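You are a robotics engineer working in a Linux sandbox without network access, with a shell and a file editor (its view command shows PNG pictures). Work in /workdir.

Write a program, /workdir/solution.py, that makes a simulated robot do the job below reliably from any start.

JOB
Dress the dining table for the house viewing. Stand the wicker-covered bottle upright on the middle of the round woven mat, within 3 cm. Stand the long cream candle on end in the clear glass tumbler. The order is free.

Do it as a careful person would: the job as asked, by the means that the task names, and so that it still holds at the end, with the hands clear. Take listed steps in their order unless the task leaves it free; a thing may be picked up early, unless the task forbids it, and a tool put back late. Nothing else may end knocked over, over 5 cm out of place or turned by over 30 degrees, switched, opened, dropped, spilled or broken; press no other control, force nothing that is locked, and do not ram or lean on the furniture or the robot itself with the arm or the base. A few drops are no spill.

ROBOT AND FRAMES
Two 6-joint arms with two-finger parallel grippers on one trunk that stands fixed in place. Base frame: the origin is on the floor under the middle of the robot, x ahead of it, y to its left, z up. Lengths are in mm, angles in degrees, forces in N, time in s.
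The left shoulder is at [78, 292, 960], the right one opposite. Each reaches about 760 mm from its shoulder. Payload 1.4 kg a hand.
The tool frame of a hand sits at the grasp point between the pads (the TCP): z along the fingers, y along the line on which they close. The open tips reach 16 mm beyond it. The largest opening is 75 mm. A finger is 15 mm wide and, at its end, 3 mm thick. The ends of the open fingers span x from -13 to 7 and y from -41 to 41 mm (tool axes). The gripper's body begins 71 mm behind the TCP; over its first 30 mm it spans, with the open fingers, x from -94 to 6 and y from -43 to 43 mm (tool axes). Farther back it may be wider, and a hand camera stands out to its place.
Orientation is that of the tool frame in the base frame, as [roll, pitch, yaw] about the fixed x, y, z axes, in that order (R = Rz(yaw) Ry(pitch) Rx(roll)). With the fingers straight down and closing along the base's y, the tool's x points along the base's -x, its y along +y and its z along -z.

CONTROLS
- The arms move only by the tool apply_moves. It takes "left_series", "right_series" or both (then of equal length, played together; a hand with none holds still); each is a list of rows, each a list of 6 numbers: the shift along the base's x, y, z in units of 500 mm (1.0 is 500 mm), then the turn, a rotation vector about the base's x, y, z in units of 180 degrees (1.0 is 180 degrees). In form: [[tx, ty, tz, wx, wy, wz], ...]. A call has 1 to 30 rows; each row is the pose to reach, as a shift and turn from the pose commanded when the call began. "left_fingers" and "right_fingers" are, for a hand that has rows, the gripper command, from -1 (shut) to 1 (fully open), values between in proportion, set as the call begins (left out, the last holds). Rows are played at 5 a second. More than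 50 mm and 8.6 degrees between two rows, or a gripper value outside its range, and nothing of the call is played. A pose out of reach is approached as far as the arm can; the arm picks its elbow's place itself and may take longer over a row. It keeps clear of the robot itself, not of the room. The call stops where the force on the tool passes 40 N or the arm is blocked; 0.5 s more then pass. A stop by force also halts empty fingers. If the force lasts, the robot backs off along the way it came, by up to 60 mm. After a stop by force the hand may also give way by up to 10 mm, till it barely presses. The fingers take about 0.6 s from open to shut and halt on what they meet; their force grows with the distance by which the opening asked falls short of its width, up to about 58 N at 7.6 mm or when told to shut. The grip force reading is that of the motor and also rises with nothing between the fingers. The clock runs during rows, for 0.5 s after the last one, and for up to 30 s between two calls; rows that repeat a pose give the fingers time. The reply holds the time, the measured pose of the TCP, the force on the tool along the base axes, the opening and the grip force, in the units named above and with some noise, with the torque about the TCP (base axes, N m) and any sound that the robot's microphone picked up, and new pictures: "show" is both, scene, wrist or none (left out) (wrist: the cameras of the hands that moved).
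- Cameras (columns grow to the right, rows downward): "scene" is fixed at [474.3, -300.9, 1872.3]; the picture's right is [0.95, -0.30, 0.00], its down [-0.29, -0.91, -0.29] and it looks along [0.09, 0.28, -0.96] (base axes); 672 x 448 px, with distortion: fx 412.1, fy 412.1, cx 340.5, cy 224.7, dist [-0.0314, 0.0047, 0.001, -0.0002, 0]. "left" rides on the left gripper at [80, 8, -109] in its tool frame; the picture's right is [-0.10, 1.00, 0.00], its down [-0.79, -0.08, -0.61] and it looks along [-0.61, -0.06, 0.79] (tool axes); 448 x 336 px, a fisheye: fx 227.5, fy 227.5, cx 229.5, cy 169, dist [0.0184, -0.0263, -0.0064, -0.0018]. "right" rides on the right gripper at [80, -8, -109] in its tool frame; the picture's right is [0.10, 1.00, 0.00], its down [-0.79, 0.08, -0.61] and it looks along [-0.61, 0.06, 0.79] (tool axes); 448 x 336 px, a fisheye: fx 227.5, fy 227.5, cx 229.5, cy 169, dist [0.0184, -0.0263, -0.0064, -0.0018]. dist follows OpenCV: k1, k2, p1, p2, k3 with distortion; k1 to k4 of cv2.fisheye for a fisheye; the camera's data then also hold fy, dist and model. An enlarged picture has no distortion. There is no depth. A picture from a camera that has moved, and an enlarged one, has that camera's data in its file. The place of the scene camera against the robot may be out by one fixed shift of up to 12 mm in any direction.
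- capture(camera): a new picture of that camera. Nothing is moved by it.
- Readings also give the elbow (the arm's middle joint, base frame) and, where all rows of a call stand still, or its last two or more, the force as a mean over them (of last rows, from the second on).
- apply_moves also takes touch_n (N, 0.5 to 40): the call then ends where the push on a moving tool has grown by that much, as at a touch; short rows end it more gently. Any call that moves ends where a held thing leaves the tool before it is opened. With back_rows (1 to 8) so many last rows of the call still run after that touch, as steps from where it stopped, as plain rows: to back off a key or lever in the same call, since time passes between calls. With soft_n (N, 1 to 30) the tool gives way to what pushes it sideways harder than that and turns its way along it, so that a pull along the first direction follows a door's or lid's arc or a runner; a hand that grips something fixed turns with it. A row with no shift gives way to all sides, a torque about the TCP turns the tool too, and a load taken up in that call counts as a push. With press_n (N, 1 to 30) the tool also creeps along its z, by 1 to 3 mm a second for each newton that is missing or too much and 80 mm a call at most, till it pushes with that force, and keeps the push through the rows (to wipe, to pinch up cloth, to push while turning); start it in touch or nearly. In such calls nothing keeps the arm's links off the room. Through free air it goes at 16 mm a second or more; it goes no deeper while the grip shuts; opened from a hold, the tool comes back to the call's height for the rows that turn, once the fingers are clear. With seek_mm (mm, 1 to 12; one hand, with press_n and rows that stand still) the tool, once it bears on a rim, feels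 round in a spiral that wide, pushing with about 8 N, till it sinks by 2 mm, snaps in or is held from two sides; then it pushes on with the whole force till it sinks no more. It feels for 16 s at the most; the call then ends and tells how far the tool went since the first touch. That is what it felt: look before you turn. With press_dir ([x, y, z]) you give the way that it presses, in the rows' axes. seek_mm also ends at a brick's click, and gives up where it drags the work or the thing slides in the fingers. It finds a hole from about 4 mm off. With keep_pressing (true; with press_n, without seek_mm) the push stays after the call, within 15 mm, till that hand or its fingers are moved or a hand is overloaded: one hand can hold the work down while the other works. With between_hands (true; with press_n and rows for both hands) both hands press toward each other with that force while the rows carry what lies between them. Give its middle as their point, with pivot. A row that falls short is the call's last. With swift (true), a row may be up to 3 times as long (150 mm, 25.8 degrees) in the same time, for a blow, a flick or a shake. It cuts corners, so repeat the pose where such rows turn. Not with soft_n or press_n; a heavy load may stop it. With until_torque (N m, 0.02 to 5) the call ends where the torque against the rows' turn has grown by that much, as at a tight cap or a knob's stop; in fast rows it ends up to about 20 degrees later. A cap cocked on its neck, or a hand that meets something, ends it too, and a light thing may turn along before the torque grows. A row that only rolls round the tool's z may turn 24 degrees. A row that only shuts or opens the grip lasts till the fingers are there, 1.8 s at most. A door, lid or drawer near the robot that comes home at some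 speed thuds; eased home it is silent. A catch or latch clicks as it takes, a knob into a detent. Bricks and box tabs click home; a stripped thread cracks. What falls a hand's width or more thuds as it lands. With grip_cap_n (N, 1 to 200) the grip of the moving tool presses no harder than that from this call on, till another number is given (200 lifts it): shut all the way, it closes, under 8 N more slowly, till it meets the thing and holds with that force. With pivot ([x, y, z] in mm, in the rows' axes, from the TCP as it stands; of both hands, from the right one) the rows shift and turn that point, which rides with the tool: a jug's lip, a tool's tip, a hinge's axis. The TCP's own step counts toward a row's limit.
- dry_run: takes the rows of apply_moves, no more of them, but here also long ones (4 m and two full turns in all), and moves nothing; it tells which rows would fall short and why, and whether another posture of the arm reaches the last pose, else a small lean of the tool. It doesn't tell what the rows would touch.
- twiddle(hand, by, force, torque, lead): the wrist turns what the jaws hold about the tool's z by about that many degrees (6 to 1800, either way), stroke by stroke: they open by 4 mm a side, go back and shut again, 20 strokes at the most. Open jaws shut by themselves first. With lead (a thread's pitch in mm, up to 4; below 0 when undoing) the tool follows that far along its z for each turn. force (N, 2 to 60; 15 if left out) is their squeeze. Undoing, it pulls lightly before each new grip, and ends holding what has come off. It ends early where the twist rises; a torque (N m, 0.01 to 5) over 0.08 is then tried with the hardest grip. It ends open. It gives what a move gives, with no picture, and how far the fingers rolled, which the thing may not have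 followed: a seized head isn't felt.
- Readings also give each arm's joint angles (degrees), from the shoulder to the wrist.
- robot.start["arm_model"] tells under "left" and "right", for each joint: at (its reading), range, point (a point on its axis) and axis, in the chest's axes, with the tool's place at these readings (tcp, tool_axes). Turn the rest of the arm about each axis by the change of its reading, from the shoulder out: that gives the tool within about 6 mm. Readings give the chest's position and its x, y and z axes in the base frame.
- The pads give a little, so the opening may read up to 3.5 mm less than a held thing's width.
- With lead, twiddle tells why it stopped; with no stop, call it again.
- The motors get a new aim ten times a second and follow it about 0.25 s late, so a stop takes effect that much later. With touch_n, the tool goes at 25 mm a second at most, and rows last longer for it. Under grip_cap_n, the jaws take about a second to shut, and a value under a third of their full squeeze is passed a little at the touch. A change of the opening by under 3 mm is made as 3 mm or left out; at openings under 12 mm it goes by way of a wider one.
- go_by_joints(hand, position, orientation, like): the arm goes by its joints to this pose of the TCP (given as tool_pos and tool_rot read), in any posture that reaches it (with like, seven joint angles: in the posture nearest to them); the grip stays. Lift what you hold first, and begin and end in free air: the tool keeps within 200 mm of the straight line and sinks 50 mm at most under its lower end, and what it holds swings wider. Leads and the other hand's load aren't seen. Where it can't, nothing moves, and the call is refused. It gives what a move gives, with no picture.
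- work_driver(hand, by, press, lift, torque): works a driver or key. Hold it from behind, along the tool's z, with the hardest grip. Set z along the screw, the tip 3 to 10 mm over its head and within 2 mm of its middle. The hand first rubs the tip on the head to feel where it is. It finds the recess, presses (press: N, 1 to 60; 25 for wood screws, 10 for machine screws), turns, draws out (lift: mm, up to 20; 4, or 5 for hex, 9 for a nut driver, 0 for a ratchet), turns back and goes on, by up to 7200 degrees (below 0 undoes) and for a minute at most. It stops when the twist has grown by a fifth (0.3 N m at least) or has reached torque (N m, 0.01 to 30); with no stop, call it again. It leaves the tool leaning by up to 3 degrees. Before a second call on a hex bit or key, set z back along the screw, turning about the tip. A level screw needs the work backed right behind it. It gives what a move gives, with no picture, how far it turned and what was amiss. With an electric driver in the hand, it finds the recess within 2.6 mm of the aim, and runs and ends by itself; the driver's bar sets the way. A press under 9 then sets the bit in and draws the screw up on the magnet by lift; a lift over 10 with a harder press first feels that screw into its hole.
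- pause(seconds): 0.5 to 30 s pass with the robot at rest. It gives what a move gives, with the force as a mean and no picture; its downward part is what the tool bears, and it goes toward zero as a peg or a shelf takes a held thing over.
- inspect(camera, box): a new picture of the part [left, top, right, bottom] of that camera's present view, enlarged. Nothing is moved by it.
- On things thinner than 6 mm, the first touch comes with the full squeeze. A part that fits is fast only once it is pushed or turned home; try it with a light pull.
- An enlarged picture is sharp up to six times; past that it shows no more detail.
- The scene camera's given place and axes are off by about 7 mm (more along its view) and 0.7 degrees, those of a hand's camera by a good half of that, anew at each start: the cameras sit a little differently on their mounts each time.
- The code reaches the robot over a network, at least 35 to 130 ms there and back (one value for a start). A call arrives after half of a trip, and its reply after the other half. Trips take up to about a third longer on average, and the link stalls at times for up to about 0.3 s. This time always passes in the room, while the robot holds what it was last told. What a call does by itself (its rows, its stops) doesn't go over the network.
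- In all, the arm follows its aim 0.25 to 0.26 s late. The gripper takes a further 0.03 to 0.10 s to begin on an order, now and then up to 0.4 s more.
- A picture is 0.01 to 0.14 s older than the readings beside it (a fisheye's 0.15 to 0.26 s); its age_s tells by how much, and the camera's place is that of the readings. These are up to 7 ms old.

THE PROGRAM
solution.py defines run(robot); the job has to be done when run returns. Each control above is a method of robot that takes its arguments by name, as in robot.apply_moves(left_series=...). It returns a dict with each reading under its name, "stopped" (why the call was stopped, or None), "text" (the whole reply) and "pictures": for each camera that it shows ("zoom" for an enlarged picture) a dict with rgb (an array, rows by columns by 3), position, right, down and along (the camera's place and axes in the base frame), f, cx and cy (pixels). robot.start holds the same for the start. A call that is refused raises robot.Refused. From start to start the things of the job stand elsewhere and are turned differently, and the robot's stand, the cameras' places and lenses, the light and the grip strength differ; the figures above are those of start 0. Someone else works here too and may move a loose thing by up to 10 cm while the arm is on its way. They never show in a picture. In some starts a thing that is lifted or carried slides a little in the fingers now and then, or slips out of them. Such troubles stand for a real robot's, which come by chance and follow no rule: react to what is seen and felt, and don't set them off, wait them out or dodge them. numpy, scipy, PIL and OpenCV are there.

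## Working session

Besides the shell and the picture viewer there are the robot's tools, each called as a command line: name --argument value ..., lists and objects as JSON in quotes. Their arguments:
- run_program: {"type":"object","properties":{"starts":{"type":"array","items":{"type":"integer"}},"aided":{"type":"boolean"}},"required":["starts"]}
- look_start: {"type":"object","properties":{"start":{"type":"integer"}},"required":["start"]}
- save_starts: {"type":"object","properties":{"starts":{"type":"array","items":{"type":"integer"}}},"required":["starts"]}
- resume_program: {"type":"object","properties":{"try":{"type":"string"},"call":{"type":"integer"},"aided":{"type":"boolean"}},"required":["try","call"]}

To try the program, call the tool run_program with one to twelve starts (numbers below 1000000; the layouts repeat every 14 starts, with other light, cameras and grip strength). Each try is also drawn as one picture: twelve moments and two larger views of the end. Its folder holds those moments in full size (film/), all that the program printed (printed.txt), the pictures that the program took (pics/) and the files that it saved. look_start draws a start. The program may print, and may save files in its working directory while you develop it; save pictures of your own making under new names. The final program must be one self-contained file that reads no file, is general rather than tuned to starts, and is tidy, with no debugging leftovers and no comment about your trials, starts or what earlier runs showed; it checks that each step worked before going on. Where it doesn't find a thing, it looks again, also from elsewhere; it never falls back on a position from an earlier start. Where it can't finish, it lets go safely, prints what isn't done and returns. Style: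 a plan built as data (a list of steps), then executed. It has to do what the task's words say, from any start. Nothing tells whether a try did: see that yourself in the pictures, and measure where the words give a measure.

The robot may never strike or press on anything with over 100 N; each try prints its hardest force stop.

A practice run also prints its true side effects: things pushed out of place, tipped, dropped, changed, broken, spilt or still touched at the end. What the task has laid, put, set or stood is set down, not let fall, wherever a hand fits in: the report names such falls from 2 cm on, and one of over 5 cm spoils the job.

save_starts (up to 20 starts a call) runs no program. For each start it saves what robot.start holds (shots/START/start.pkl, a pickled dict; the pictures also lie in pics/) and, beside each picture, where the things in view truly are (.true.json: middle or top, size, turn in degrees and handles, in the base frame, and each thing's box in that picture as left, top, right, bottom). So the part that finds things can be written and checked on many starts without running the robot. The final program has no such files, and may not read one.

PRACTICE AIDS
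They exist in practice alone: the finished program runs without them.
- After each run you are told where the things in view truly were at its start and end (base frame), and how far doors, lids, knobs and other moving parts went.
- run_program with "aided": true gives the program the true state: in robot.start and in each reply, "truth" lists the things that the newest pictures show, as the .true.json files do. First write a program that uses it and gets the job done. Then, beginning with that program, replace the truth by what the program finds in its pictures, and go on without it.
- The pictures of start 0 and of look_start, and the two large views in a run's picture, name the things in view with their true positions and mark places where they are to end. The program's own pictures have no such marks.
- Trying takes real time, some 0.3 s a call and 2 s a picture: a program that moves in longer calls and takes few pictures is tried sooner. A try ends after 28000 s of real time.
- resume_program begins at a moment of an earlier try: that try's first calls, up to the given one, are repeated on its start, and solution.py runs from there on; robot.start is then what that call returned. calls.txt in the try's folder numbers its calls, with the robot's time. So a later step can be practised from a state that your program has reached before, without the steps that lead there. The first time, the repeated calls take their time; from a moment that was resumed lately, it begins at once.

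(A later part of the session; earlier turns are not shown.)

```bash
cd /workdir; cat dev/src/20_vision.py
```

```text
# ---------------------------------------------------------------- seeing

# Colour measures: weights on the logarithms of red, green and blue.
LIGHT = np.array([0.3, 0.4, 0.3])
RED = np.array([1.3, -0.3, 0.0])
YELLOW = np.array([-0.5, 1.0, -0.5])
GREEN = np.array([-1.0, 1.0, 0.0])
PALE = np.array([-1.0, 0.0, 1.0])
WAX = np.array([-0.5, 0.5, 0.75])
CREAM = np.array([-0.1, 1.0, -0.6])
IVORY = np.array([-0.7, 1.0, 0.0])
WICKER = np.array([1.0, 0.5, -1.0])
GLASS = GREEN - 0.7 * LIGHT

Candle = namedtuple("Candle", "foot axis")
Bottle = namedtuple("Bottle", "base handle")
Neck = namedtuple("Neck", "point up")


class View:
    """A picture with its camera, which sits off its given place by `error`."""

    def __init__(self, picture, camera="scene", error=0.0):
        self.camera, self.error = camera, error
        self.position = np.array(picture["position"], float) + error
        self.axes = np.array([picture["right"], picture["down"], picture["along"]], float)
        self.focal = np.array([picture["f"], picture.get("fy", picture["f"])], float)
        self.centre = np.array([picture["cx"], picture["cy"]], float)
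        self.dist, self.fisheye = picture.get("dist"), picture.get("model") == "fisheye"
        self.rgb = np.asarray(picture["rgb"])
        self.logs = np.log(cv2.GaussianBlur(self.rgb.astype(np.float32), (0, 0), 0.6) + 10.0)

    def project(self, points):
        x, y, z = np.moveaxis((points - self.position) @ self.axes.T, -1, 0)
        if self.fisheye:
            r = np.hypot(x, y) + 1e-9
            t = np.minimum(np.arctan2(r, z), 1.3)
            gain = t * np.polyval([*self.dist[::-1], 1.0], t * t) / r
            u, v = x * gain, y * gain
        else:
            u, v = x / np.maximum(z, 1.0), y / np.maximum(z, 1.0)
            if self.dist is not None:
                k1, k2, p1, p2, k3 = self.dist
                r2 = np.minimum(u * u + v * v, 3.0)
                gain = np.polyval([k3, k2, k1, 1.0], r2)
                u, v = (u * gain + 2 * p1 * u * v + p2 * (r2 + 2 * u * u),
                        v * gain + 2 * p2 * u * v + p1 * (r2 + 2 * v * v))
        return self.centre + self.focal * np.stack([u, v], -1)

    def colour(self, points, image=None):
        """The log colour at which the points are seen; NaN outside the picture."""
        pixels = self.project(points).astype(np.float32)
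        seen = cv2.remap(self.logs if image is None else image, pixels.reshape(-1, pixels.shape[-2], 2), None,
                         cv2.INTER_LINEAR, borderMode=cv2.BORDER_CONSTANT, borderValue=(np.nan,) * 3)
        return seen.reshape(*pixels.shape[:-1], 3)

    def step(self, points, outward, measure, widths, cap, unseen=0.0, least=-np.inf):
        """By how much a measure falls across an outline, from -1 to 1 at each of its points."""
        inside, outside = (np.maximum([self.colour(points + sign * w * outward) @ measure for w in widths], least)
                           for sign in (-1, 1))
        return np.nan_to_num(np.tanh((inside - outside) / cap), nan=unseen).mean(0)

    def shade(self):
        """The redness under which a spot counts as the robot's dark hand."""
        return np.percentile(self.logs @ RED, 60) - 0.55

    def box(self, points):
        """The part of the picture that holds the points."""
        pixels = self.project(points)
        size = np.array(self.rgb.shape[1::-1], float)
        half = np.minimum(np.ptp(pixels, axis=0).max(), size) / 2
        middle = np.clip((pixels.min(0) + pixels.max(0)) / 2, half, size - half)
        return [*map(float, middle - half), *map(float, middle + half)]


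class Plan:
    """A level grid over the robot's end of the table, on which pictures are searched."""

    def __init__(self, cell):
        self.cell = cell
        self.x, self.y = np.arange(160.0, 900.0, cell)[:, None], np.arange(-660.0, 720.0, cell)[None, :]

    def of(self, view, z):
        return view.colour(vec(self.x, self.y, z))

    def ring(self, layer, inner, outer):
        """The mean of a layer between two radii round every cell."""
        offsets = np.arange(-int(outer / self.cell) - 1, int(outer / self.cell) + 2) * self.cell
        r = np.hypot(offsets[:, None], offsets[None, :])
        kernel = np.clip(np.minimum(r - inner, outer - r) / self.cell + 0.5, 0, 1)
        layer = np.nan_to_num(layer, nan=np.nanmedian(layer)).astype(np.float32)
        return cv2.filter2D(layer, -1, kernel / kernel.sum(), borderType=cv2.BORDER_REPLICATE)

    def away_from(self, point):
        return np.hypot(self.x - point[0], self.y - point[1])

    def peaks(self, score, count, z):
        score = np.nan_to_num(score, nan=-np.inf)
        for _ in range(count):
            i, j = np.unravel_index(np.argmax(score), score.shape)
            point = vec(self.x[i, 0], self.y[0, j], z)
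            yield point, (i, j)
            score = np.where(self.away_from(point) < 60, -np.inf, score)


def ramp(value, start, width):
    return np.clip(np.nan_to_num((value - start) / width), 0.0, 1.0)


def shifted(layer, di, dj):
    return cv2.warpAffine(layer, np.array([[1, 0, -dj], [0, 1, -di]], float), layer.shape[1::-1],
                          borderMode=cv2.BORDER_REPLICATE)


def finger_outline(opening):
    """Points round the fingers as the hand camera sees them, and the outward direction at each, in the tool frame."""
    back, up = np.linspace(2.0, 50.0, 17), np.linspace(3.0, 40.0, 12)
    thickness = 3.0 + 0.13 * back + 0.29 * np.maximum(back - 24.0, 0.0)
    edges = [(vec(7.0, thickness, 16.0 - back), (0.0, 1.0, 0.3)), (vec(-8.0 - 0.67 * up, 0.0, 16.0 - up), (0.0, -1.0, 0.0)),
             (vec(np.linspace(5.0, -7.0, 4), 0.0, 16.0), (0.0, -1.0, 0.0)), (vec(7.0, [1.5] * 4, 16.0), (0.6, 0.0, 0.8))]
    points = np.vstack([points for points, _ in edges]) + [0.0, opening / 2, 0.0]
    outward = unit(np.vstack([np.tile(outward, (len(points), 1)) for points, outward in edges]))
    return (np.vstack([part, part * [1.0, -1.0, 1.0]]) for part in (points, outward))


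def fit_fingers(view, tcp, axes, opening):
    """How far the hand camera sits off its given place, in the tool frame, told by where it sees the fingers."""
    points, outward = finger_outline(opening)

    def score(rows, widths):
        edges = view.step(tcp + (points - rows[:, None]) @ axes.T, outward @ axes.T, -LIGHT, widths, 0.3)
        return edges.mean(-1) - 1e-4 * np.square(rows).sum(-1)

    start = maximise(lambda rows: score(rows, (2.0, 4.0)), np.zeros(3), [4, 4, 5], 8)[0]
    return maximise(lambda rows: score(rows, (0.4, 1.0)), start, [1.5] * 3, 10)


def guess_mats(view):
    plan = Plan(4.0)
    yellow = plan.of(view, MAT_Z) @ YELLOW
    inside = plan.ring(yellow, MAT_RADIUS - 25, MAT_RADIUS - 5)
    return [p for p, _ in plan.peaks(inside - plan.ring(yellow, MAT_RADIUS + 5, MAT_RADIUS + 25), 2, MAT_Z)]


def fit_mat(view, guess):
    """The mat's middle, from its yellow rim."""
    outward = heading(np.arange(0.0, 360.0, 2.5))

    def score(rows):
        rim = vec(rows[:, :1], rows[:, 1:2], MAT_Z - 2) + rows[:, 2:, None] * outward
        return view.step(rim, outward, YELLOW, (3, 8), 0.1).mean(-1)

    (x, y, radius), quality = maximise(score, [*guess[:2], MAT_RADIUS], [7, 7, 3], 10, 120)
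    return vec(x, y, MAT_Z), quality * (abs(radius - MAT_RADIUS) < 12)


def table_room(view, mat):
    """A function that tells how far inside the table's edge points are; the top is nearly as red as the mat."""
    plan = Plan(4.0)
    pale = plan.of(view, TABLE_Z) @ PALE
    top = plan.ring(np.nan_to_num(pale - np.nanmedian(pale[plan.away_from(mat) < MAT_RADIUS]), nan=1.0), -9, 8) < 0.42
    top = cv2.morphologyEx(top.astype(np.uint8), cv2.MORPH_CLOSE, np.ones((11, 11), np.uint8))
    room = cv2.distanceTransform(np.pad(top, 1), cv2.DIST_L2, 5)[1:-1, 1:-1] * plan.cell
    return RegularGridInterpolator((plan.x[:, 0], plan.y[0]), room.astype(float), bounds_error=False, fill_value=0.0)


def guess_tumblers(view):
    """Places with a thin dark ring at the height of the tumbler's rim."""
    plan = Plan(2.0)
    light = np.nan_to_num(plan.of(view, TUMBLER_RIM_Z) @ LIGHT, nan=3.0).astype(np.float32)
    arcs = []
    for angle in np.arange(0.0, 180.0, 7.5):
        di, dj = heading(angle)[:2] / plan.cell
        smooth = (light + shifted(light, -3 * dj, 3 * di) + shifted(light, 3 * dj, -3 * di)) / 3
        line = np.minimum(shifted(smooth, 6 * di, 6 * dj), shifted(smooth, -6 * di, -6 * dj)) - smooth
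        line = np.clip(line, -0.08, 0.08)
        arcs += [shifted(line, r * di, r * dj) for r in (TUMBLER_RADIUS, -TUMBLER_RADIUS)]
    return [p for p, _ in plan.peaks(np.mean(arcs, 0), 4, TUMBLER_RIM_Z)]


def fit_tumbler(view, guess):
    """The middle of the tumbler's rim, of which the dark hand may hide a part."""
    outward, shade = heading(np.arange(0.0, 360.0, 5.0)), view.shade()

    def score(rows):
        rim = vec(rows[:, :1], rows[:, 1:2], TUMBLER_RIM_Z) + rows[:, 2:, None] * outward
        line, *beside = (view.colour(rim + w * outward) for w in (0, -4, 4))
        lit = ramp(np.min(np.dot(beside, RED), 0), shade, 0.2)
        dark = np.nan_to_num(np.tanh((np.min(np.dot(beside, LIGHT), 0) - line @ LIGHT) / 0.1))
        return dot(lit, dark) / (0.7 * lit.sum(-1) + 0.3 * len(outward))

    (x, y, radius), quality = maximise(score, [*guess[:2], TUMBLER_RADIUS], [4, 4, 0.7], 10, 160)
    return vec(x, y, TUMBLER_RIM_Z), quality * (abs(radius - TUMBLER_RADIUS) < 3)


def guess_bottles(view):
    """Places with a green stopper over dark glass in a ring of wicker."""
    plan = Plan(3.0)
    stopper = plan.of(view, TABLE_Z + BOTTLE_HEIGHT)
    shoulder, basket = plan.of(view, TABLE_Z + BASKET_HEIGHT + 25), plan.of(view, TABLE_Z + BASKET_HEIGHT)
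    green = np.minimum(stopper @ GREEN, stopper @ YELLOW - 0.1)
    score = (2 * plan.ring(green, -9, 17) + plan.ring(shoulder @ GREEN, 30, 60)
             - plan.ring(basket @ GREEN, BASKET_RADIUS - 10, BASKET_RADIUS))
    return [p for p, _ in plan.peaks(score, 3, TABLE_Z)]


def fit_bottle(view, guess):
    """The upright bottle's base and the azimuth of its handle."""
    outward = heading(np.arange(0.0, 360.0, 7.5))

    def score(rows):
        base = vec(rows[:, :1], rows[:, 1:], guess[2])
        stopper = base + (BOTTLE_HEIGHT - 6) * UP + STOPPER_RADIUS * outward
        basket = base + (BASKET_HEIGHT + 5) * UP + (BASKET_RADIUS - 12) * outward
        return (0.7 * view.step(stopper, outward, GREEN, (1.5, 4), 0.15)
                + 0.3 * view.step(basket, outward, -WICKER, (7,), 0.5)).mean(-1)

    (x, y), quality = maximise(score, guess[:2], [5, 5], 8, 100)
    base = vec(x, y, guess[2])
    return Bottle(base, handle_azimuth(view, base)), quality


def handle_azimuth(view, base):
    """Which way the handle points, told by its cane and by the round label next to it."""
    azimuths = np.arange(0.0, 360.0, 3.0)[:, None]
    reach, height = np.transpose(HANDLE_PATH)
    path = base + reach[:, None] * heading(azimuths) + height[:, None] * UP
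    side = unit(np.cross(np.gradient(path, axis=1), path - view.position))
    cane = np.mean([view.colour(path + w * side) for w in (-2, 2)], 0) @ WICKER
    beside = np.maximum(*[view.colour(path + w * side) @ WICKER for w in (-11, 11)])
    out = heading(azimuths + LABEL_TURN)
    label = base + LABEL_PLACE[0] * out + LABEL_PLACE[1] * UP
    outward = mix(mix(out, -UP, LABEL_SLOPE), np.cross(UP, out), np.arange(0.0, 360.0, 22.5))
    edge = view.step(label + LABEL_RADIUS * outward, outward, WICKER, (5,), 0.6)
    facing = np.clip(dot(mix(UP, out, LABEL_SLOPE), unit(view.position - label))[:, 0] / 0.3 - 1.5, 0, 1)
    seen = np.nan_to_num(np.tanh((cane - beside) / 0.5)).mean(-1) + 2 * facing * (edge.mean(-1) - 0.4)
    return azimuths[np.argmax(seen), 0]


def candle_outline(view, foot, axis):
    """Points round the candle as the camera sees it, with the outward direction at each; the last 14 are on its ends."""
    foot, axis = foot[:, None], axis[:, None]
    heights, radii = np.transpose(CANDLE_PROFILE)
    along = np.linspace(10.0, CANDLE_LENGTH - 10.0, 28)
    middle = foot + along[:, None] * axis
    side = unit(np.cross(axis, middle - view.position))
    radius = np.interp(along, heights, radii)[:, None]
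    points, outward = [middle + radius * side, middle - radius * side], [side, -side]
    for end, sign, rings in ((0, -1, slice(0, 3)), (-1, 1, slice(-3, None))):
        across = side[:, end, None]
        normal = mix(sign * unit(np.cross(middle[:, end, None] - view.position, across)), across, np.linspace(-60.0, 60.0, 7))
        rise = dot(normal, axis)[..., None]
        radial = normal - rise * axis
        ring = np.argmax(rise * heights[rings] + norm(radial)[..., None] * radii[rings], -1)[..., None]
        points.append(foot + heights[rings][ring] * axis + radii[rings][ring] * unit(radial))
        outward.append(normal)
    return np.concatenate(points, 1), np.concatenate(outward, 1)


def guess_candles(view):
    """Long pale streaks at the height of the table top."""
    plan = Plan(3.0)
    seen = np.nan_to_num(plan.of(view, TABLE_Z + 12), nan=3.0)
    layers = [(seen @ measure).astype(np.float32) for measure in (LIGHT, PALE)]
    angles, scores = np.arange(0.0, 180.0, 4.0), []
    for angle in angles:
        di, dj = heading(angle + 90)[:2] * 18 / plan.cell
        streak = np.minimum(*[gain * (layer - np.maximum(shifted(layer, di, dj), shifted(layer, -di, -dj)))
                              for gain, layer in zip((1, 2), layers)])
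        kernel = np.zeros((81, 81), np.float32)
        ends = [np.round(40 + s * heading(angle)[1::-1] * CANDLE_LENGTH / 2 / plan.cell) for s in (1, -1)]
        cv2.line(kernel, *[tuple(map(int, end)) for end in ends], 1.0, 2)
        scores.append(cv2.filter2D(np.clip(streak, -0.1, 0.4), -1, kernel / kernel.sum()))
    guesses = []
    for middle, cell in plan.peaks(np.max(scores, 0), 2, TABLE_Z + 10):
        axis = heading(angles[np.argmax(scores, 0)[cell]])
        guesses.append(Candle(middle - axis * CANDLE_LENGTH / 2, axis))
    return guesses


def fit_lying_candle(view, guess):
    """The lying candle; its taper tells the foot from the wick."""
    middle = guess.foot + guess.axis * CANDLE_LENGTH / 2
    across = np.cross(UP, guess.axis)

    def pose(rows):
        axis = heading(rows[:, 2])
        return middle + rows[:, :1] * guess.axis + rows[:, 1:2] * across - axis * CANDLE_LENGTH / 2, axis

    def score(rows):
        return view.step(*candle_outline(view, *pose(rows)), WAX, (1.5, 4), 0.5).mean(-1)

    fits = [maximise(score, [0, 0, azimuth_of(guess.axis) + flip], [10, 4, 2], 12, 120) for flip in (0, 180)]
    row, quality = best_of(fits)
    foot, axis = pose(row[None])
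    return Candle(foot[0], axis[0]), quality


def fit_near_candle(view, guess, whole):
    """The lying candle as a hand camera sees it, whose own height and lean are unsure.

    Only a view of the whole candle is searched widely, and tells where along its line it lies.
    """
    middle = guess.foot + guess.axis * CANDLE_LENGTH / 2
    axes = np.array([guess.axis, np.cross(UP, guess.axis), UP])
    doubt = np.array([0.0 if whole else 0.001, 0.0, 0.00004, 0.0, 0.0006])

    def pose(rows):
        axis = mix(mix(axes[0], axes[1], rows[:, 3]), UP, rows[:, 4])
        return middle + rows[:, :3] @ axes - axis * CANDLE_LENGTH / 2, axis

    def score(rows, widths=(1.0, 2.5)):
        edges = view.step(*candle_outline(view, *pose(rows)), WAX, widths, 0.4, unseen=0.3)
        return 0.6 * edges[:, :-14].mean(-1) + 0.4 * edges[:, -14:].mean(-1) - np.square(rows) @ doubt

    start = np.zeros(5)
    if whole:
        grid = np.array(list(product(range(-96, 97, 8), range(-110, 111, 5), [0], range(-18, 19, 4), [0])), float)
        start = grid[np.argmax(score(grid, (6.0,)))]
    start = maximise(lambda rows: score(rows, (2.5, 5.0)), start, [8, 4, 10, 3, 2], 10)[0]
    row, quality = maximise(score, start, [4, 1.5, 6, 1, 2], 14)
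    axis = mix(axes[0], axes[1], row[3])
    return Candle(middle + row[:3] @ axes - axis * CANDLE_LENGTH / 2, axis), quality


def fit_upright_candle(view, guess, lean):
    """A candle on end, off plumb by about `lean`, whose foot's height is known.

    Its dark wick proves the fit; the dark hand may hide parts of it.
    """
    ray, backdrop = unit(guess - view.position), np.median(view.logs @ CREAM) - 0.05
    shade, wood = view.shade(), np.percentile(view.logs @ IVORY, 15) + 0.11
    size = int(view.focal[0] * 4.0 / norm(guess + CANDLE_LENGTH * UP - view.position)) | 1
    disc = cv2.getStructuringElement(cv2.MORPH_ELLIPSE, (size + 2, size + 2))
    specks = cv2.dilate(cv2.morphologyEx(view.logs, cv2.MORPH_BLACKHAT, disc), disc, iterations=2)

    def pose(rows):
        foot = guess + vec(rows[:, 0], rows[:, 1], 0.0)
        return foot, unit(guess + vec(rows[:, 2], rows[:, 3], CANDLE_LENGTH) - foot)

    def marks(foot, axis, widths):
        """How sharp the outline is, how much of it is in plain view, and how clear the wick is."""
        points, outward = candle_outline(view, foot, axis)
        inside, outside = (view.colour(points + w * outward) for w in (-2.0, 2.0))
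        edges = view.step(points, outward, CREAM, widths, 0.07, least=backdrop)
        edges = np.clip(edges, -0.2, ramp(inside @ IVORY, wood, 0.08))
        lit = ramp(inside @ RED, shade, 0.2)
        weights = lit * (0.3 + 0.7 * ramp(outside @ RED, shade, 0.2)) / 14.0
        weights[:, :-14] *= (0.15 + 1.5 * norm(np.cross(axis, ray)))[:, None]
        wick = ramp(view.colour(foot + CANDLE_LENGTH * axis, specks) @ LIGHT, 0.0, 0.45)
        extent = weights.sum(-1)
        return dot(weights, edges) / (extent + 0.05), extent, wick * ramp(lit[:, -7:].mean(-1), 0.0, 0.6)

    def score(rows, widths):
        foot, axis = pose(rows)
        sharpness, extent, wick = marks(foot, axis, widths)
        return extent * (sharpness - 0.35) + 0.3 * wick - 0.06 * np.degrees(norm(flat(axis))) / lean

    rows = np.random.default_rng(0).standard_t(4, (16000, 4)) * [18.0, 18.0, 4.0 * lean, 4.0 * lean]
    rows[:, 2:] += rows[:, :2]
    rows, fits = rows[np.argsort(-score(rows, (5.0,)))], []
    for _ in range(10):
        row = maximise(lambda rows: score(rows, (2.0, 5.0)), rows[0], [7.0] * 4, 8, 160)[0]
        fits.append(maximise(lambda rows: score(rows, (0.8, 2.0)), row, [3.0] * 4, 8, 120))
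        rows = rows[np.minimum(norm(rows - rows[0]), norm(rows - fits[-1][0])) > 14.0]
    foot, axis = pose(best_of(fits)[0][None])
    sharpness, extent, wick = np.ravel(marks(foot, axis, (0.8, 2.0)))
    return Candle(foot[0], axis[0]), sharpness * wick


def neck_outline(view, neck, up):
    """Points round the bottle's neck, shoulder and stopper as the camera sees these."""
    neck, up = neck[:, None], up[:, None]
    heights = np.concatenate([np.linspace(-36.0, 4.0, 14), np.linspace(25.0, 42.0, 8)])
    profile = np.transpose(NECK_PROFILE)
    radius = np.interp(heights, *profile)
    slope = (np.interp(heights + 2, *profile) - np.interp(heights - 2, *profile)) / 4
    middle = neck + heights[:, None] * up
    rise = dot(view.position - middle, up)
    toward = view.position - middle - rise[..., None] * up
    graze = np.degrees(np.arccos(np.clip((radius + slope * rise) / norm(toward), -1, 1)))
    toward = unit(toward)
    points, outward = [], []
    for sign in (1, -1):
        radial = mix(toward, np.cross(up, toward), sign * graze)
        points.append(middle + radius[:, None] * radial)
        outward.append(unit(radial - slope[:, None] * up))
    top_edge = toward[:, -1:] * np.where(rise[:, -1:, None] > 0, -1.0, 1.0)
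    radial = mix(top_edge, np.cross(up, top_edge), np.linspace(-65.0, 65.0, 16))
    points.append(neck + NECK_PROFILE[-1][0] * up + NECK_PROFILE[-1][1] * radial)
    outward.append(unit(up + 0.5 * radial))
    return np.concatenate(points, 1), np.concatenate(outward, 1)


def collar_outline(view, neck, up):
    """Points round the near half of the wicker ring on the bottle's neck."""
    centre, up = (neck + COLLAR_RISE * up)[:, None], up[:, None]
    across = unit(np.cross(up, view.position - centre))
    toward = np.cross(across, up)
    rounds = np.concatenate([np.linspace(-105.0, -75.0, 7), np.linspace(-65.0, 65.0, 10), np.linspace(75.0, 105.0, 7),
                             np.linspace(-45.0, 45.0, 8)])
    middle = centre + COLLAR_RADIUS * mix(toward, across, rounds)
    outward = unit(np.cross(view.position - middle, mix(toward, across, rounds + 90.0)))
    outward[:, -8:] *= -1
    return middle + COLLAR_CANE * outward, outward


def neck_edges(view, neck, up, widths):
    return np.hstack([view.step(*neck_outline(view, neck, up), GLASS, widths, 0.3),
                      view.step(*collar_outline(view, neck, up), -PALE, widths, 0.25)])


def sight_axes(view, point):
    ahead = unit(point - view.position)
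    across = unit(np.cross(UP, ahead))
    return np.array([ahead, across, np.cross(ahead, across)])


def guess_neck(view, guess):
    """Search beside the guess, at its distance, for the bottle's neck."""
    necks = guess + np.array(list(product([0], range(-120, 121, 4), range(-60, 61, 4)))) @ sight_axes(view, guess)
    return necks[np.argmax(neck_edges(view, necks, np.tile(UP, (len(necks), 1)), (3.0,)).mean(-1))]


def fit_neck(view, guess, handle, trust):
    """The point on the bottle's axis where its neck is gripped; `trust` is that in the guess's distance."""
    axes = sight_axes(view, guess)
    reach, height = np.linspace(HANDLE_PATH[:-1], HANDLE_PATH[1:], 4).reshape(-1, 2).T
    cane = reach[:, None] * heading(handle) + (height[:, None] - NECK_HEIGHT) * UP

    def pose(rows):
        return guess + rows[:, :3] @ axes, unit(UP + np.radians(rows[:, 3:]) @ axes[:2])

    def score(rows):
        return neck_edges(view, *pose(rows), widths)[:, seen].mean(-1) - np.square(rows) @ [trust, 0, 0, 2e-4, 2e-4]

    row = np.zeros(5)
    for widths, spread, rounds in (((2.0, 4.0), [12, 3, 3, 3, 3], 8), ((0.8, 2.0), [6, 1, 1, 3, 2], 14)):
        neck, up = pose(row[None])
        points = np.vstack([outline(view, neck, up)[0][0] for outline in (neck_outline, collar_outline)])
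        seen = norm(np.cross(neck + cane - view.position, unit(points - view.position)[:, None])).min(-1) > 8.5
        row, quality = maximise(score, row, spread, rounds)
    return Neck(*(part[0] for part in pose(row[None]))), quality
```

```bash
cd /workdir; cat dev/src/30_arm.py dev/src/40_plan.py
```

```text
# ---------------------------------------------------------------- moving

FEELING_STEP = 4.0


class Trouble(Exception):
    """A step did not work out."""


def attempt(action, *arguments):
    """Whether the action went through."""
    try:
        action(*arguments)
    except Trouble as trouble:
        print("trouble:", trouble)
        return False
    return True


def angle_between(a, b):
    return np.degrees(Rotation.from_matrix(a @ np.swapaxes(b, -1, -2)).magnitude())


class Arm:
    """One arm; it keeps track of its commanded pose, from which the robot counts all rows."""

    def __init__(self, job, side):
        self.job, self.side = job, side
        self.chain = Chain(job.readings["arm_model"][side], np.array(job.readings["chest position"]))
        self.commanded = self.position, self.axes
        self.camera_error = np.zeros(3)  # in the tool frame

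    def read(self, name):
        return np.array(self.job.readings[f"{self.side}_{name}"], float)

    @property
    def position(self):
        return self.read("tool_pos")

    @property
    def axes(self):
        return Rotation.from_euler("xyz", self.read("tool_rot"), degrees=True).as_matrix()

    @property
    def q(self):
        return self.read("joint angles")[JOINTS]

    @property
    def opening(self):
        return float(self.read("opening"))

    def look(self):
        """A view from the hand camera, whose place on the hand is put right by the fingers that it shows."""
        picture = self.job.robot.capture(camera=self.side)["pictures"][self.side]
        error, quality = fit_fingers(View(picture), self.position, self.axes, self.opening)
        note("fingers", error, quality)  #dev
        if quality > 0.7:
            self.camera_error = error
        return View(picture, self.side, self.axes @ self.camera_error)

    def room(self, position, axes):
        return self.chain.margin(self.chain.joints(position, axes))

    def play(self, poses, opening=None):
        """Go through the poses, one a row."""
        positions, axes = (np.array(part) for part in zip(*poses))
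        if self.room(*poses[-1]) < min(0.0, self.room(*self.commanded) - 2.0):
            raise Trouble(f"a pose is out of the {self.side} arm's reach")
        for first in range(0, len(poses), 30):
            part = slice(first, first + 30)
            turns = Rotation.from_matrix(axes[part] @ self.commanded[1].T).as_rotvec() / np.pi
            orders = {f"{self.side}_series": np.hstack([(positions[part] - self.commanded[0]) / 500, turns]).tolist()}
            if opening is not None:
                orders[f"{self.side}_fingers"] = float(np.clip(opening / 37.5 - 1.0, -1.0, 1.0))
            try:
                self.job.readings = self.job.robot.apply_moves(**orders)
            except self.job.robot.Refused as refusal:
                raise Trouble(refusal) from refusal
            self.commanded = positions[part][-1], axes[part][-1]
            if self.job.readings["stopped"] or norm(self.position - self.commanded[0]) > 45:
                self.commanded = self.position, self.axes
                raise Trouble(self.job.readings["stopped"] or f"the {self.side} arm fell short")

    def line(self, position, axes=None, pace=20.0, opening=None):
        """Go straight, by `pace` mm a row."""
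        start, start_axes = self.commanded
        spin = Rotation.from_matrix((start_axes if axes is None else axes) @ start_axes.T).as_rotvec()
        rows = int(max(norm(position - start) / pace, np.degrees(norm(spin)) / min(6.0, pace / 2))) + 1
        self.play([(start + (position - start) * t, Rotation.from_rotvec(spin * t).as_matrix() @ start_axes)
                   for t in np.minimum(np.arange(1, rows + 2) / rows, 1.0)], opening)

    def shift(self, by, pace=20.0, opening=None):
        self.line(self.commanded[0] + by, pace=pace, opening=opening)

    def draw_back(self, by):
        """Shift as far as the joints allow."""
        shares = np.linspace(0.1, 1.0, 10)
        free = np.cumprod(self.room(self.commanded[0] + shares[:, None] * by, self.commanded[1]) > 0)
        self.shift(by * free.mean(), pace=12.0)

    def reach(self, position, axes, pace=10.0, within=2.0, rounds=3):
        """Bring the measured pose to the given one, making up for what the joints lag."""
        for _ in range(rounds):
            if norm(position - self.position) < within and angle_between(axes, self.axes) < within / 2:
                return
            self.line(self.commanded[0] + position - self.position, axes @ self.axes.T @ self.commanded[1], pace)

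    def rest(self, rows=5, opening=None):
        self.play([self.commanded] * rows, opening)

    def sink(self, free, limit, way=-UP):
        """Go down by `free`, then feel on till the hand stays behind its command, and take the push off again."""
        self.shift(free * way, pace=8.0)
        lags = []
        while True:
            lags.append(dot(self.commanded[0] - self.position, way))
            push = lags[-1] - min(lags[-7:])
            if push > 7.5:
                break
            if FEELING_STEP * len(lags) > limit:
                raise Trouble(f"the {self.side} hand met nothing on its way down")
            self.play([(self.commanded[0] + FEELING_STEP * way, self.commanded[1])])
        note("lags", np.round(lags))  #dev
        self.shift(-push * way)

    def travel(self, goal, posts, load=(), opening=None, pace=35.0):
        """Go to joint angles through free air; `load` holds balls that cover a held thing."""
        if self.chain.margin(goal) < 0:
            raise Trouble(f"a pose is out of the {self.side} arm's reach")
        if norm(self.position - self.commanded[0]) > 14 or angle_between(self.axes, self.commanded[1]) > 4:
            self.commanded = self.position, self.axes
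        hand = np.vstack([hand_balls(max(self.opening, opening or 0.0)), np.reshape(load, (-1, 4))])
        stops = route(self.chain, self.chain.joints(*self.commanded), goal, hand, posts)
        path = np.concatenate([np.linspace(a, b, 200) for a, b in zip(stops, stops[1:])])
        positions, axes = self.chain.pose(path)
        effort = np.maximum(norm(np.diff(positions, axis=0)) / pace, angle_between(axes[1:], axes[:-1]) / 6.5).cumsum()
        rows = np.searchsorted(effort, np.linspace(0.0, effort[-1], int(effort[-1]) + 2)[1:-1])
        self.play([(positions[i + 1], axes[i + 1]) for i in [*rows, -2, -2]], opening)


# ---------------------------------------------------------------- choosing poses

# A hold on the candle: how far from its foot, with the hand camera toward the foot (1) or the wick (-1),
# and by how much the fingers lean toward the foot. While the candle lies, they may also roll round it.
Grip = namedtuple("Grip", "along flip lean")
STANDING_GRIPS = np.array(list(product((135, 150, 165), (1, -1), (10, 17, 24, 31))), float)
LAYING_GRIPS = np.array(list(product((90, 105, 120, 135, 150), (1, -1), range(-48, 49, 12))), float)
ROLLS = np.array([0.0, 8.0, -8.0, 15.0, -15.0, 21.0, -21.0])
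CANDLE_OPENING, FULL_OPENING = 52.0, 75.0
PICK_RISE, PLACE_RISE, RETREAT = 70.0, 140.0, 60.0
NECK_DIP, NECK_SHORT, NECK_STANDOFF = 9.0, 9.0, 28.0
CAMERA_PLACE, CAMERA_AXIS = np.array([80.0, 0.0, -109.0]), np.array([-0.61, 0.0, 0.79])  # in the tool frame
EASY = 12.0


def as_grip(rows):
    return Grip(*np.moveaxis(rows, -1, 0))


def grip_pose(grip, candle, inward):
    """The tool pose that holds the candle; `inward` is square to the candle and points from the hand to it."""
    along, flip, lean = (np.asarray(part) for part in grip)
    return (candle.foot + along[..., None] * candle.axis - 9.0 * inward,
            frame(flip[..., None] * mix(inward, -candle.axis, lean + 90.0), mix(inward, -candle.axis, lean)))


def way_down(candle, roll):
    """The way along which the rolled fingers come down on the lying candle."""
    return mix(-UP, unit(np.cross(candle.axis, UP)), np.asarray(roll))


def lying_pose(grip, candle, roll, rise=0.0):
    position, axes = grip_pose(grip, candle, way_down(candle, roll))
    return position - np.asarray(rise)[..., None] * way_down(candle, roll), axes


def standing_pose(grip, rim, azimuth):
    return grip_pose(grip, Candle(flat(rim) + TUMBLER_FLOOR_Z * UP, UP), heading(azimuth))


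def candle_balls(grip):
    """Balls that cover the held candle, in the tool frame."""
    position, axes = grip_pose(grip, Candle(np.zeros(3), UP), heading(0.0))
    centres = (np.linspace(0.0, CANDLE_LENGTH, 9)[:, None] * UP - position) @ axes
    return np.column_stack([centres, np.full(len(centres), 12.0)])


def ease(chain, pose, shifts, hand, posts):
    """The least room, in degrees to a joint's limit or mm to a collision, at a pose moved by each shift."""
    rooms = []
    for shift in shifts:
        q = chain.joints(pose[0] + shift, pose[1])
        centres, radii = chain.balls(q, hand)
        rooms += [chain.margin(q), chain.slack(q) - 12.0, clearance(centres, radii, posts), chain.camera_room(centres)]
    return np.min(rooms, 0)


def ease_lying(chain, grip, candle, posts, rolls=ROLLS):
    """The ease of holding the lying candle, and the best roll for it; a small roll is preferred."""
    hand = hand_balls(CANDLE_OPENING, fingertips=False)
    rooms = [ease(chain, lying_pose(grip, candle, roll), (0.0, -PICK_RISE * way_down(candle, roll)), hand, posts)
             for roll in rolls]
    rooms = [np.minimum(room, 22.0) - 0.3 * abs(roll) for room, roll in zip(rooms, rolls)]
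    return np.max(rooms, 0), rolls[np.argmax(rooms, 0)]


def viewing_pose(chain, grip, candle, roll, posts):
    """A pose over the lying candle from which the hand camera sees both its ends."""
    back, lean, rise = np.array(list(product(range(0, 141, 20), (0, 8, 16, 24), (100, 130, 160))), float).T
    held = Grip(grip.along - grip.flip * back, np.full(len(back), grip.flip), grip.lean + grip.flip * lean)
    positions, axes = lying_pose(held, candle, roll, rise)
    ends = candle.foot + np.array([[0.0], [CANDLE_LENGTH]]) * candle.axis
    rays = (ends - positions[:, None]) @ axes - CAMERA_PLACE
    angles = atan(rays[..., 0], rays[..., 2]) - atan(CAMERA_AXIS[0], CAMERA_AXIS[2])
    hidden = np.maximum(angles.max(-1) - 30.0, 0.0) + np.maximum(-8.0 - angles.min(-1), 0.0)
    rooms = ease(chain, (positions, axes), (0.0,), hand_balls(FULL_OPENING), posts)
    best = np.argmax(3.0 * np.minimum(rooms, EASY) - hidden - 0.02 * back - 0.05 * lean - 0.02 * rise)
    return positions[best], axes[best]


def choose_sides(chain, grips, rim, eye, posts):
    """For each grip: the best azimuth from which to stand the candle in the tumbler, and its ease.

    Azimuths from which the arm leaves the camera at `eye` a view of the candle's foot are preferred.
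    """
    azimuths = azimuth_of(rim - chain.base) + np.arange(-80.0, 81.0, 5.0)
    pose = standing_pose(as_grip(grips[:, None]), rim, azimuths)
    rooms = ease(chain, pose, (0.0, PLACE_RISE * UP, -RETREAT * heading(azimuths)), hand_balls(CANDLE_OPENING), posts)
    centres, radii = chain.balls(chain.joints(*pose), hand_balls(18.0, False))
    foot = flat(rim) + TUMBLER_FLOOR_Z * UP
    view = np.nan_to_num((norm(np.cross(centres - foot, unit(eye - foot))) - radii).min(-1))
    best = np.argmax(3.0 * np.minimum(rooms, EASY + 3) + 0.2 * rooms + 0.5 * np.clip(view, -20.0, 30.0), -1)
    return azimuths[best], rooms[np.arange(len(grips)), best]


def free_spots(chain, places, inside):
    """Candles that would lie flat on the table top, and the room round each."""
    x, y, yaw = np.array(list(product(range(280, 680, 15), range(-260, 260, 20), range(0, 360, 15))), float).T
    points = (vec(x, y + chain.base[1], TABLE_Z + CANDLE_RADIUS)[:, None]
              + np.linspace(-0.5, 0.5, 7)[:, None] * CANDLE_LENGTH * heading(yaw)[:, None])
    gaps = [inside(points[..., :2]) - 15.0]
    for name, radius in (("mat", MAT_RADIUS), ("tumbler", TUMBLER_RADIUS + 10.0), ("bottle", BASKET_RADIUS + 10.0)):
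        if name in places:
            gaps.append(norm(flat(points - (places[name].base if name == "bottle" else places[name]))) - radius)
    room = np.min(gaps, (0, 2))
    return Candle(points[room > 10, 0], heading(yaw[room > 10])), room[room > 10]


def choose_relaying(chain, grips, taking, spots, room, standing_grips, posts):
    """One of the grips, whose ease of taking is given, and a spot from which a standing grip can take the candle."""
    onward = np.max([ease_lying(chain, as_grip(row), spots, posts, ROLLS[:5])[0] for row in standing_grips], 0)
    handy = onward > 5.0
    spots, room, onward = Candle(spots.foot[handy], spots.axis[handy]), room[handy], onward[handy]
    merits = taking - 0.03 * abs(as_grip(grips).lean) - 0.05 * abs(as_grip(grips).along - 105.0)
    options = []
    for i in np.argsort(-merits)[:10] if handy.any() else ():
        laying = np.minimum(ease_lying(chain, as_grip(grips[i]), spots, posts, ROLLS[:5])[0], onward)
        worth = np.minimum(laying, EASY + 6) + 0.25 * np.minimum(room, 60.0)
        j = np.argmax(worth)
        if min(taking[i], laying[j]) > 0:
            options.append((merits[i] + worth[j], as_grip(grips[i]), Candle(spots.foot[j], spots.axis[j])))
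    return max(options, key=lambda option: option[0])[1:] if options else None


def neck_pose(neck, azimuth, back=0.0, dip=NECK_DIP):
    return neck - np.asarray(back + NECK_SHORT)[..., None] * heading(azimuth), aim(azimuth, dip)


def lookout_pose(chain, neck, azimuth, farthest, posts):
    """A pose as far before the bottle's neck as is easy, from which the hand camera sees it."""
    back, dip = np.array(list(product(range(farthest, farthest // 2, -10), (9, 15, 21))), float).T
    positions, axes = neck_pose(neck + 5.0 * UP, azimuth, back, dip)
    rooms = ease(chain, (positions, axes), (0.0,), hand_balls(FULL_OPENING), posts)
    best = np.argmax(np.minimum(rooms, EASY + 6) + 0.1 * back - 0.2 * dip)
    return positions[best], axes[best]


def choose_neck_side(chain, bottle, mat, posts):
    """The merit and azimuth of the best way to the neck: the handle lies beyond it or between the fingers."""
    swings = np.arange(-70.0, 71.0, 2.0)
    azimuths = azimuth_of(bottle.base - chain.base) + swings
    neck, goal = bottle.base + NECK_HEIGHT * UP, mat + NECK_HEIGHT * UP
    pose = neck_pose(neck, azimuths)
    rooms = ease(chain, pose, (0.0, -RETREAT * heading(azimuths)), hand_balls(FULL_OPENING), posts)
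    for q in (chain.joints(*pose), chain.joints(*neck_pose(goal, azimuth_of(goal - chain.base)))):
        rooms = np.minimum(rooms, chain.margin(q + chain.sag(q, BOTTLE_WEIGHT)))
    aside = abs(wrap(bottle.handle - azimuths))
    in_the_way = np.minimum(np.maximum(aside - 30.0, 0.0), np.maximum(175.0 - aside, 0.0) * 1.5)
    merits = 3.0 * np.minimum(rooms, EASY) - in_the_way - 0.25 * abs(swings) - 0.01 * norm(neck - chain.base)
    best = np.argmax(merits)
    return (merits[best] if rooms[best] > 0 else -np.inf), azimuths[best]
```

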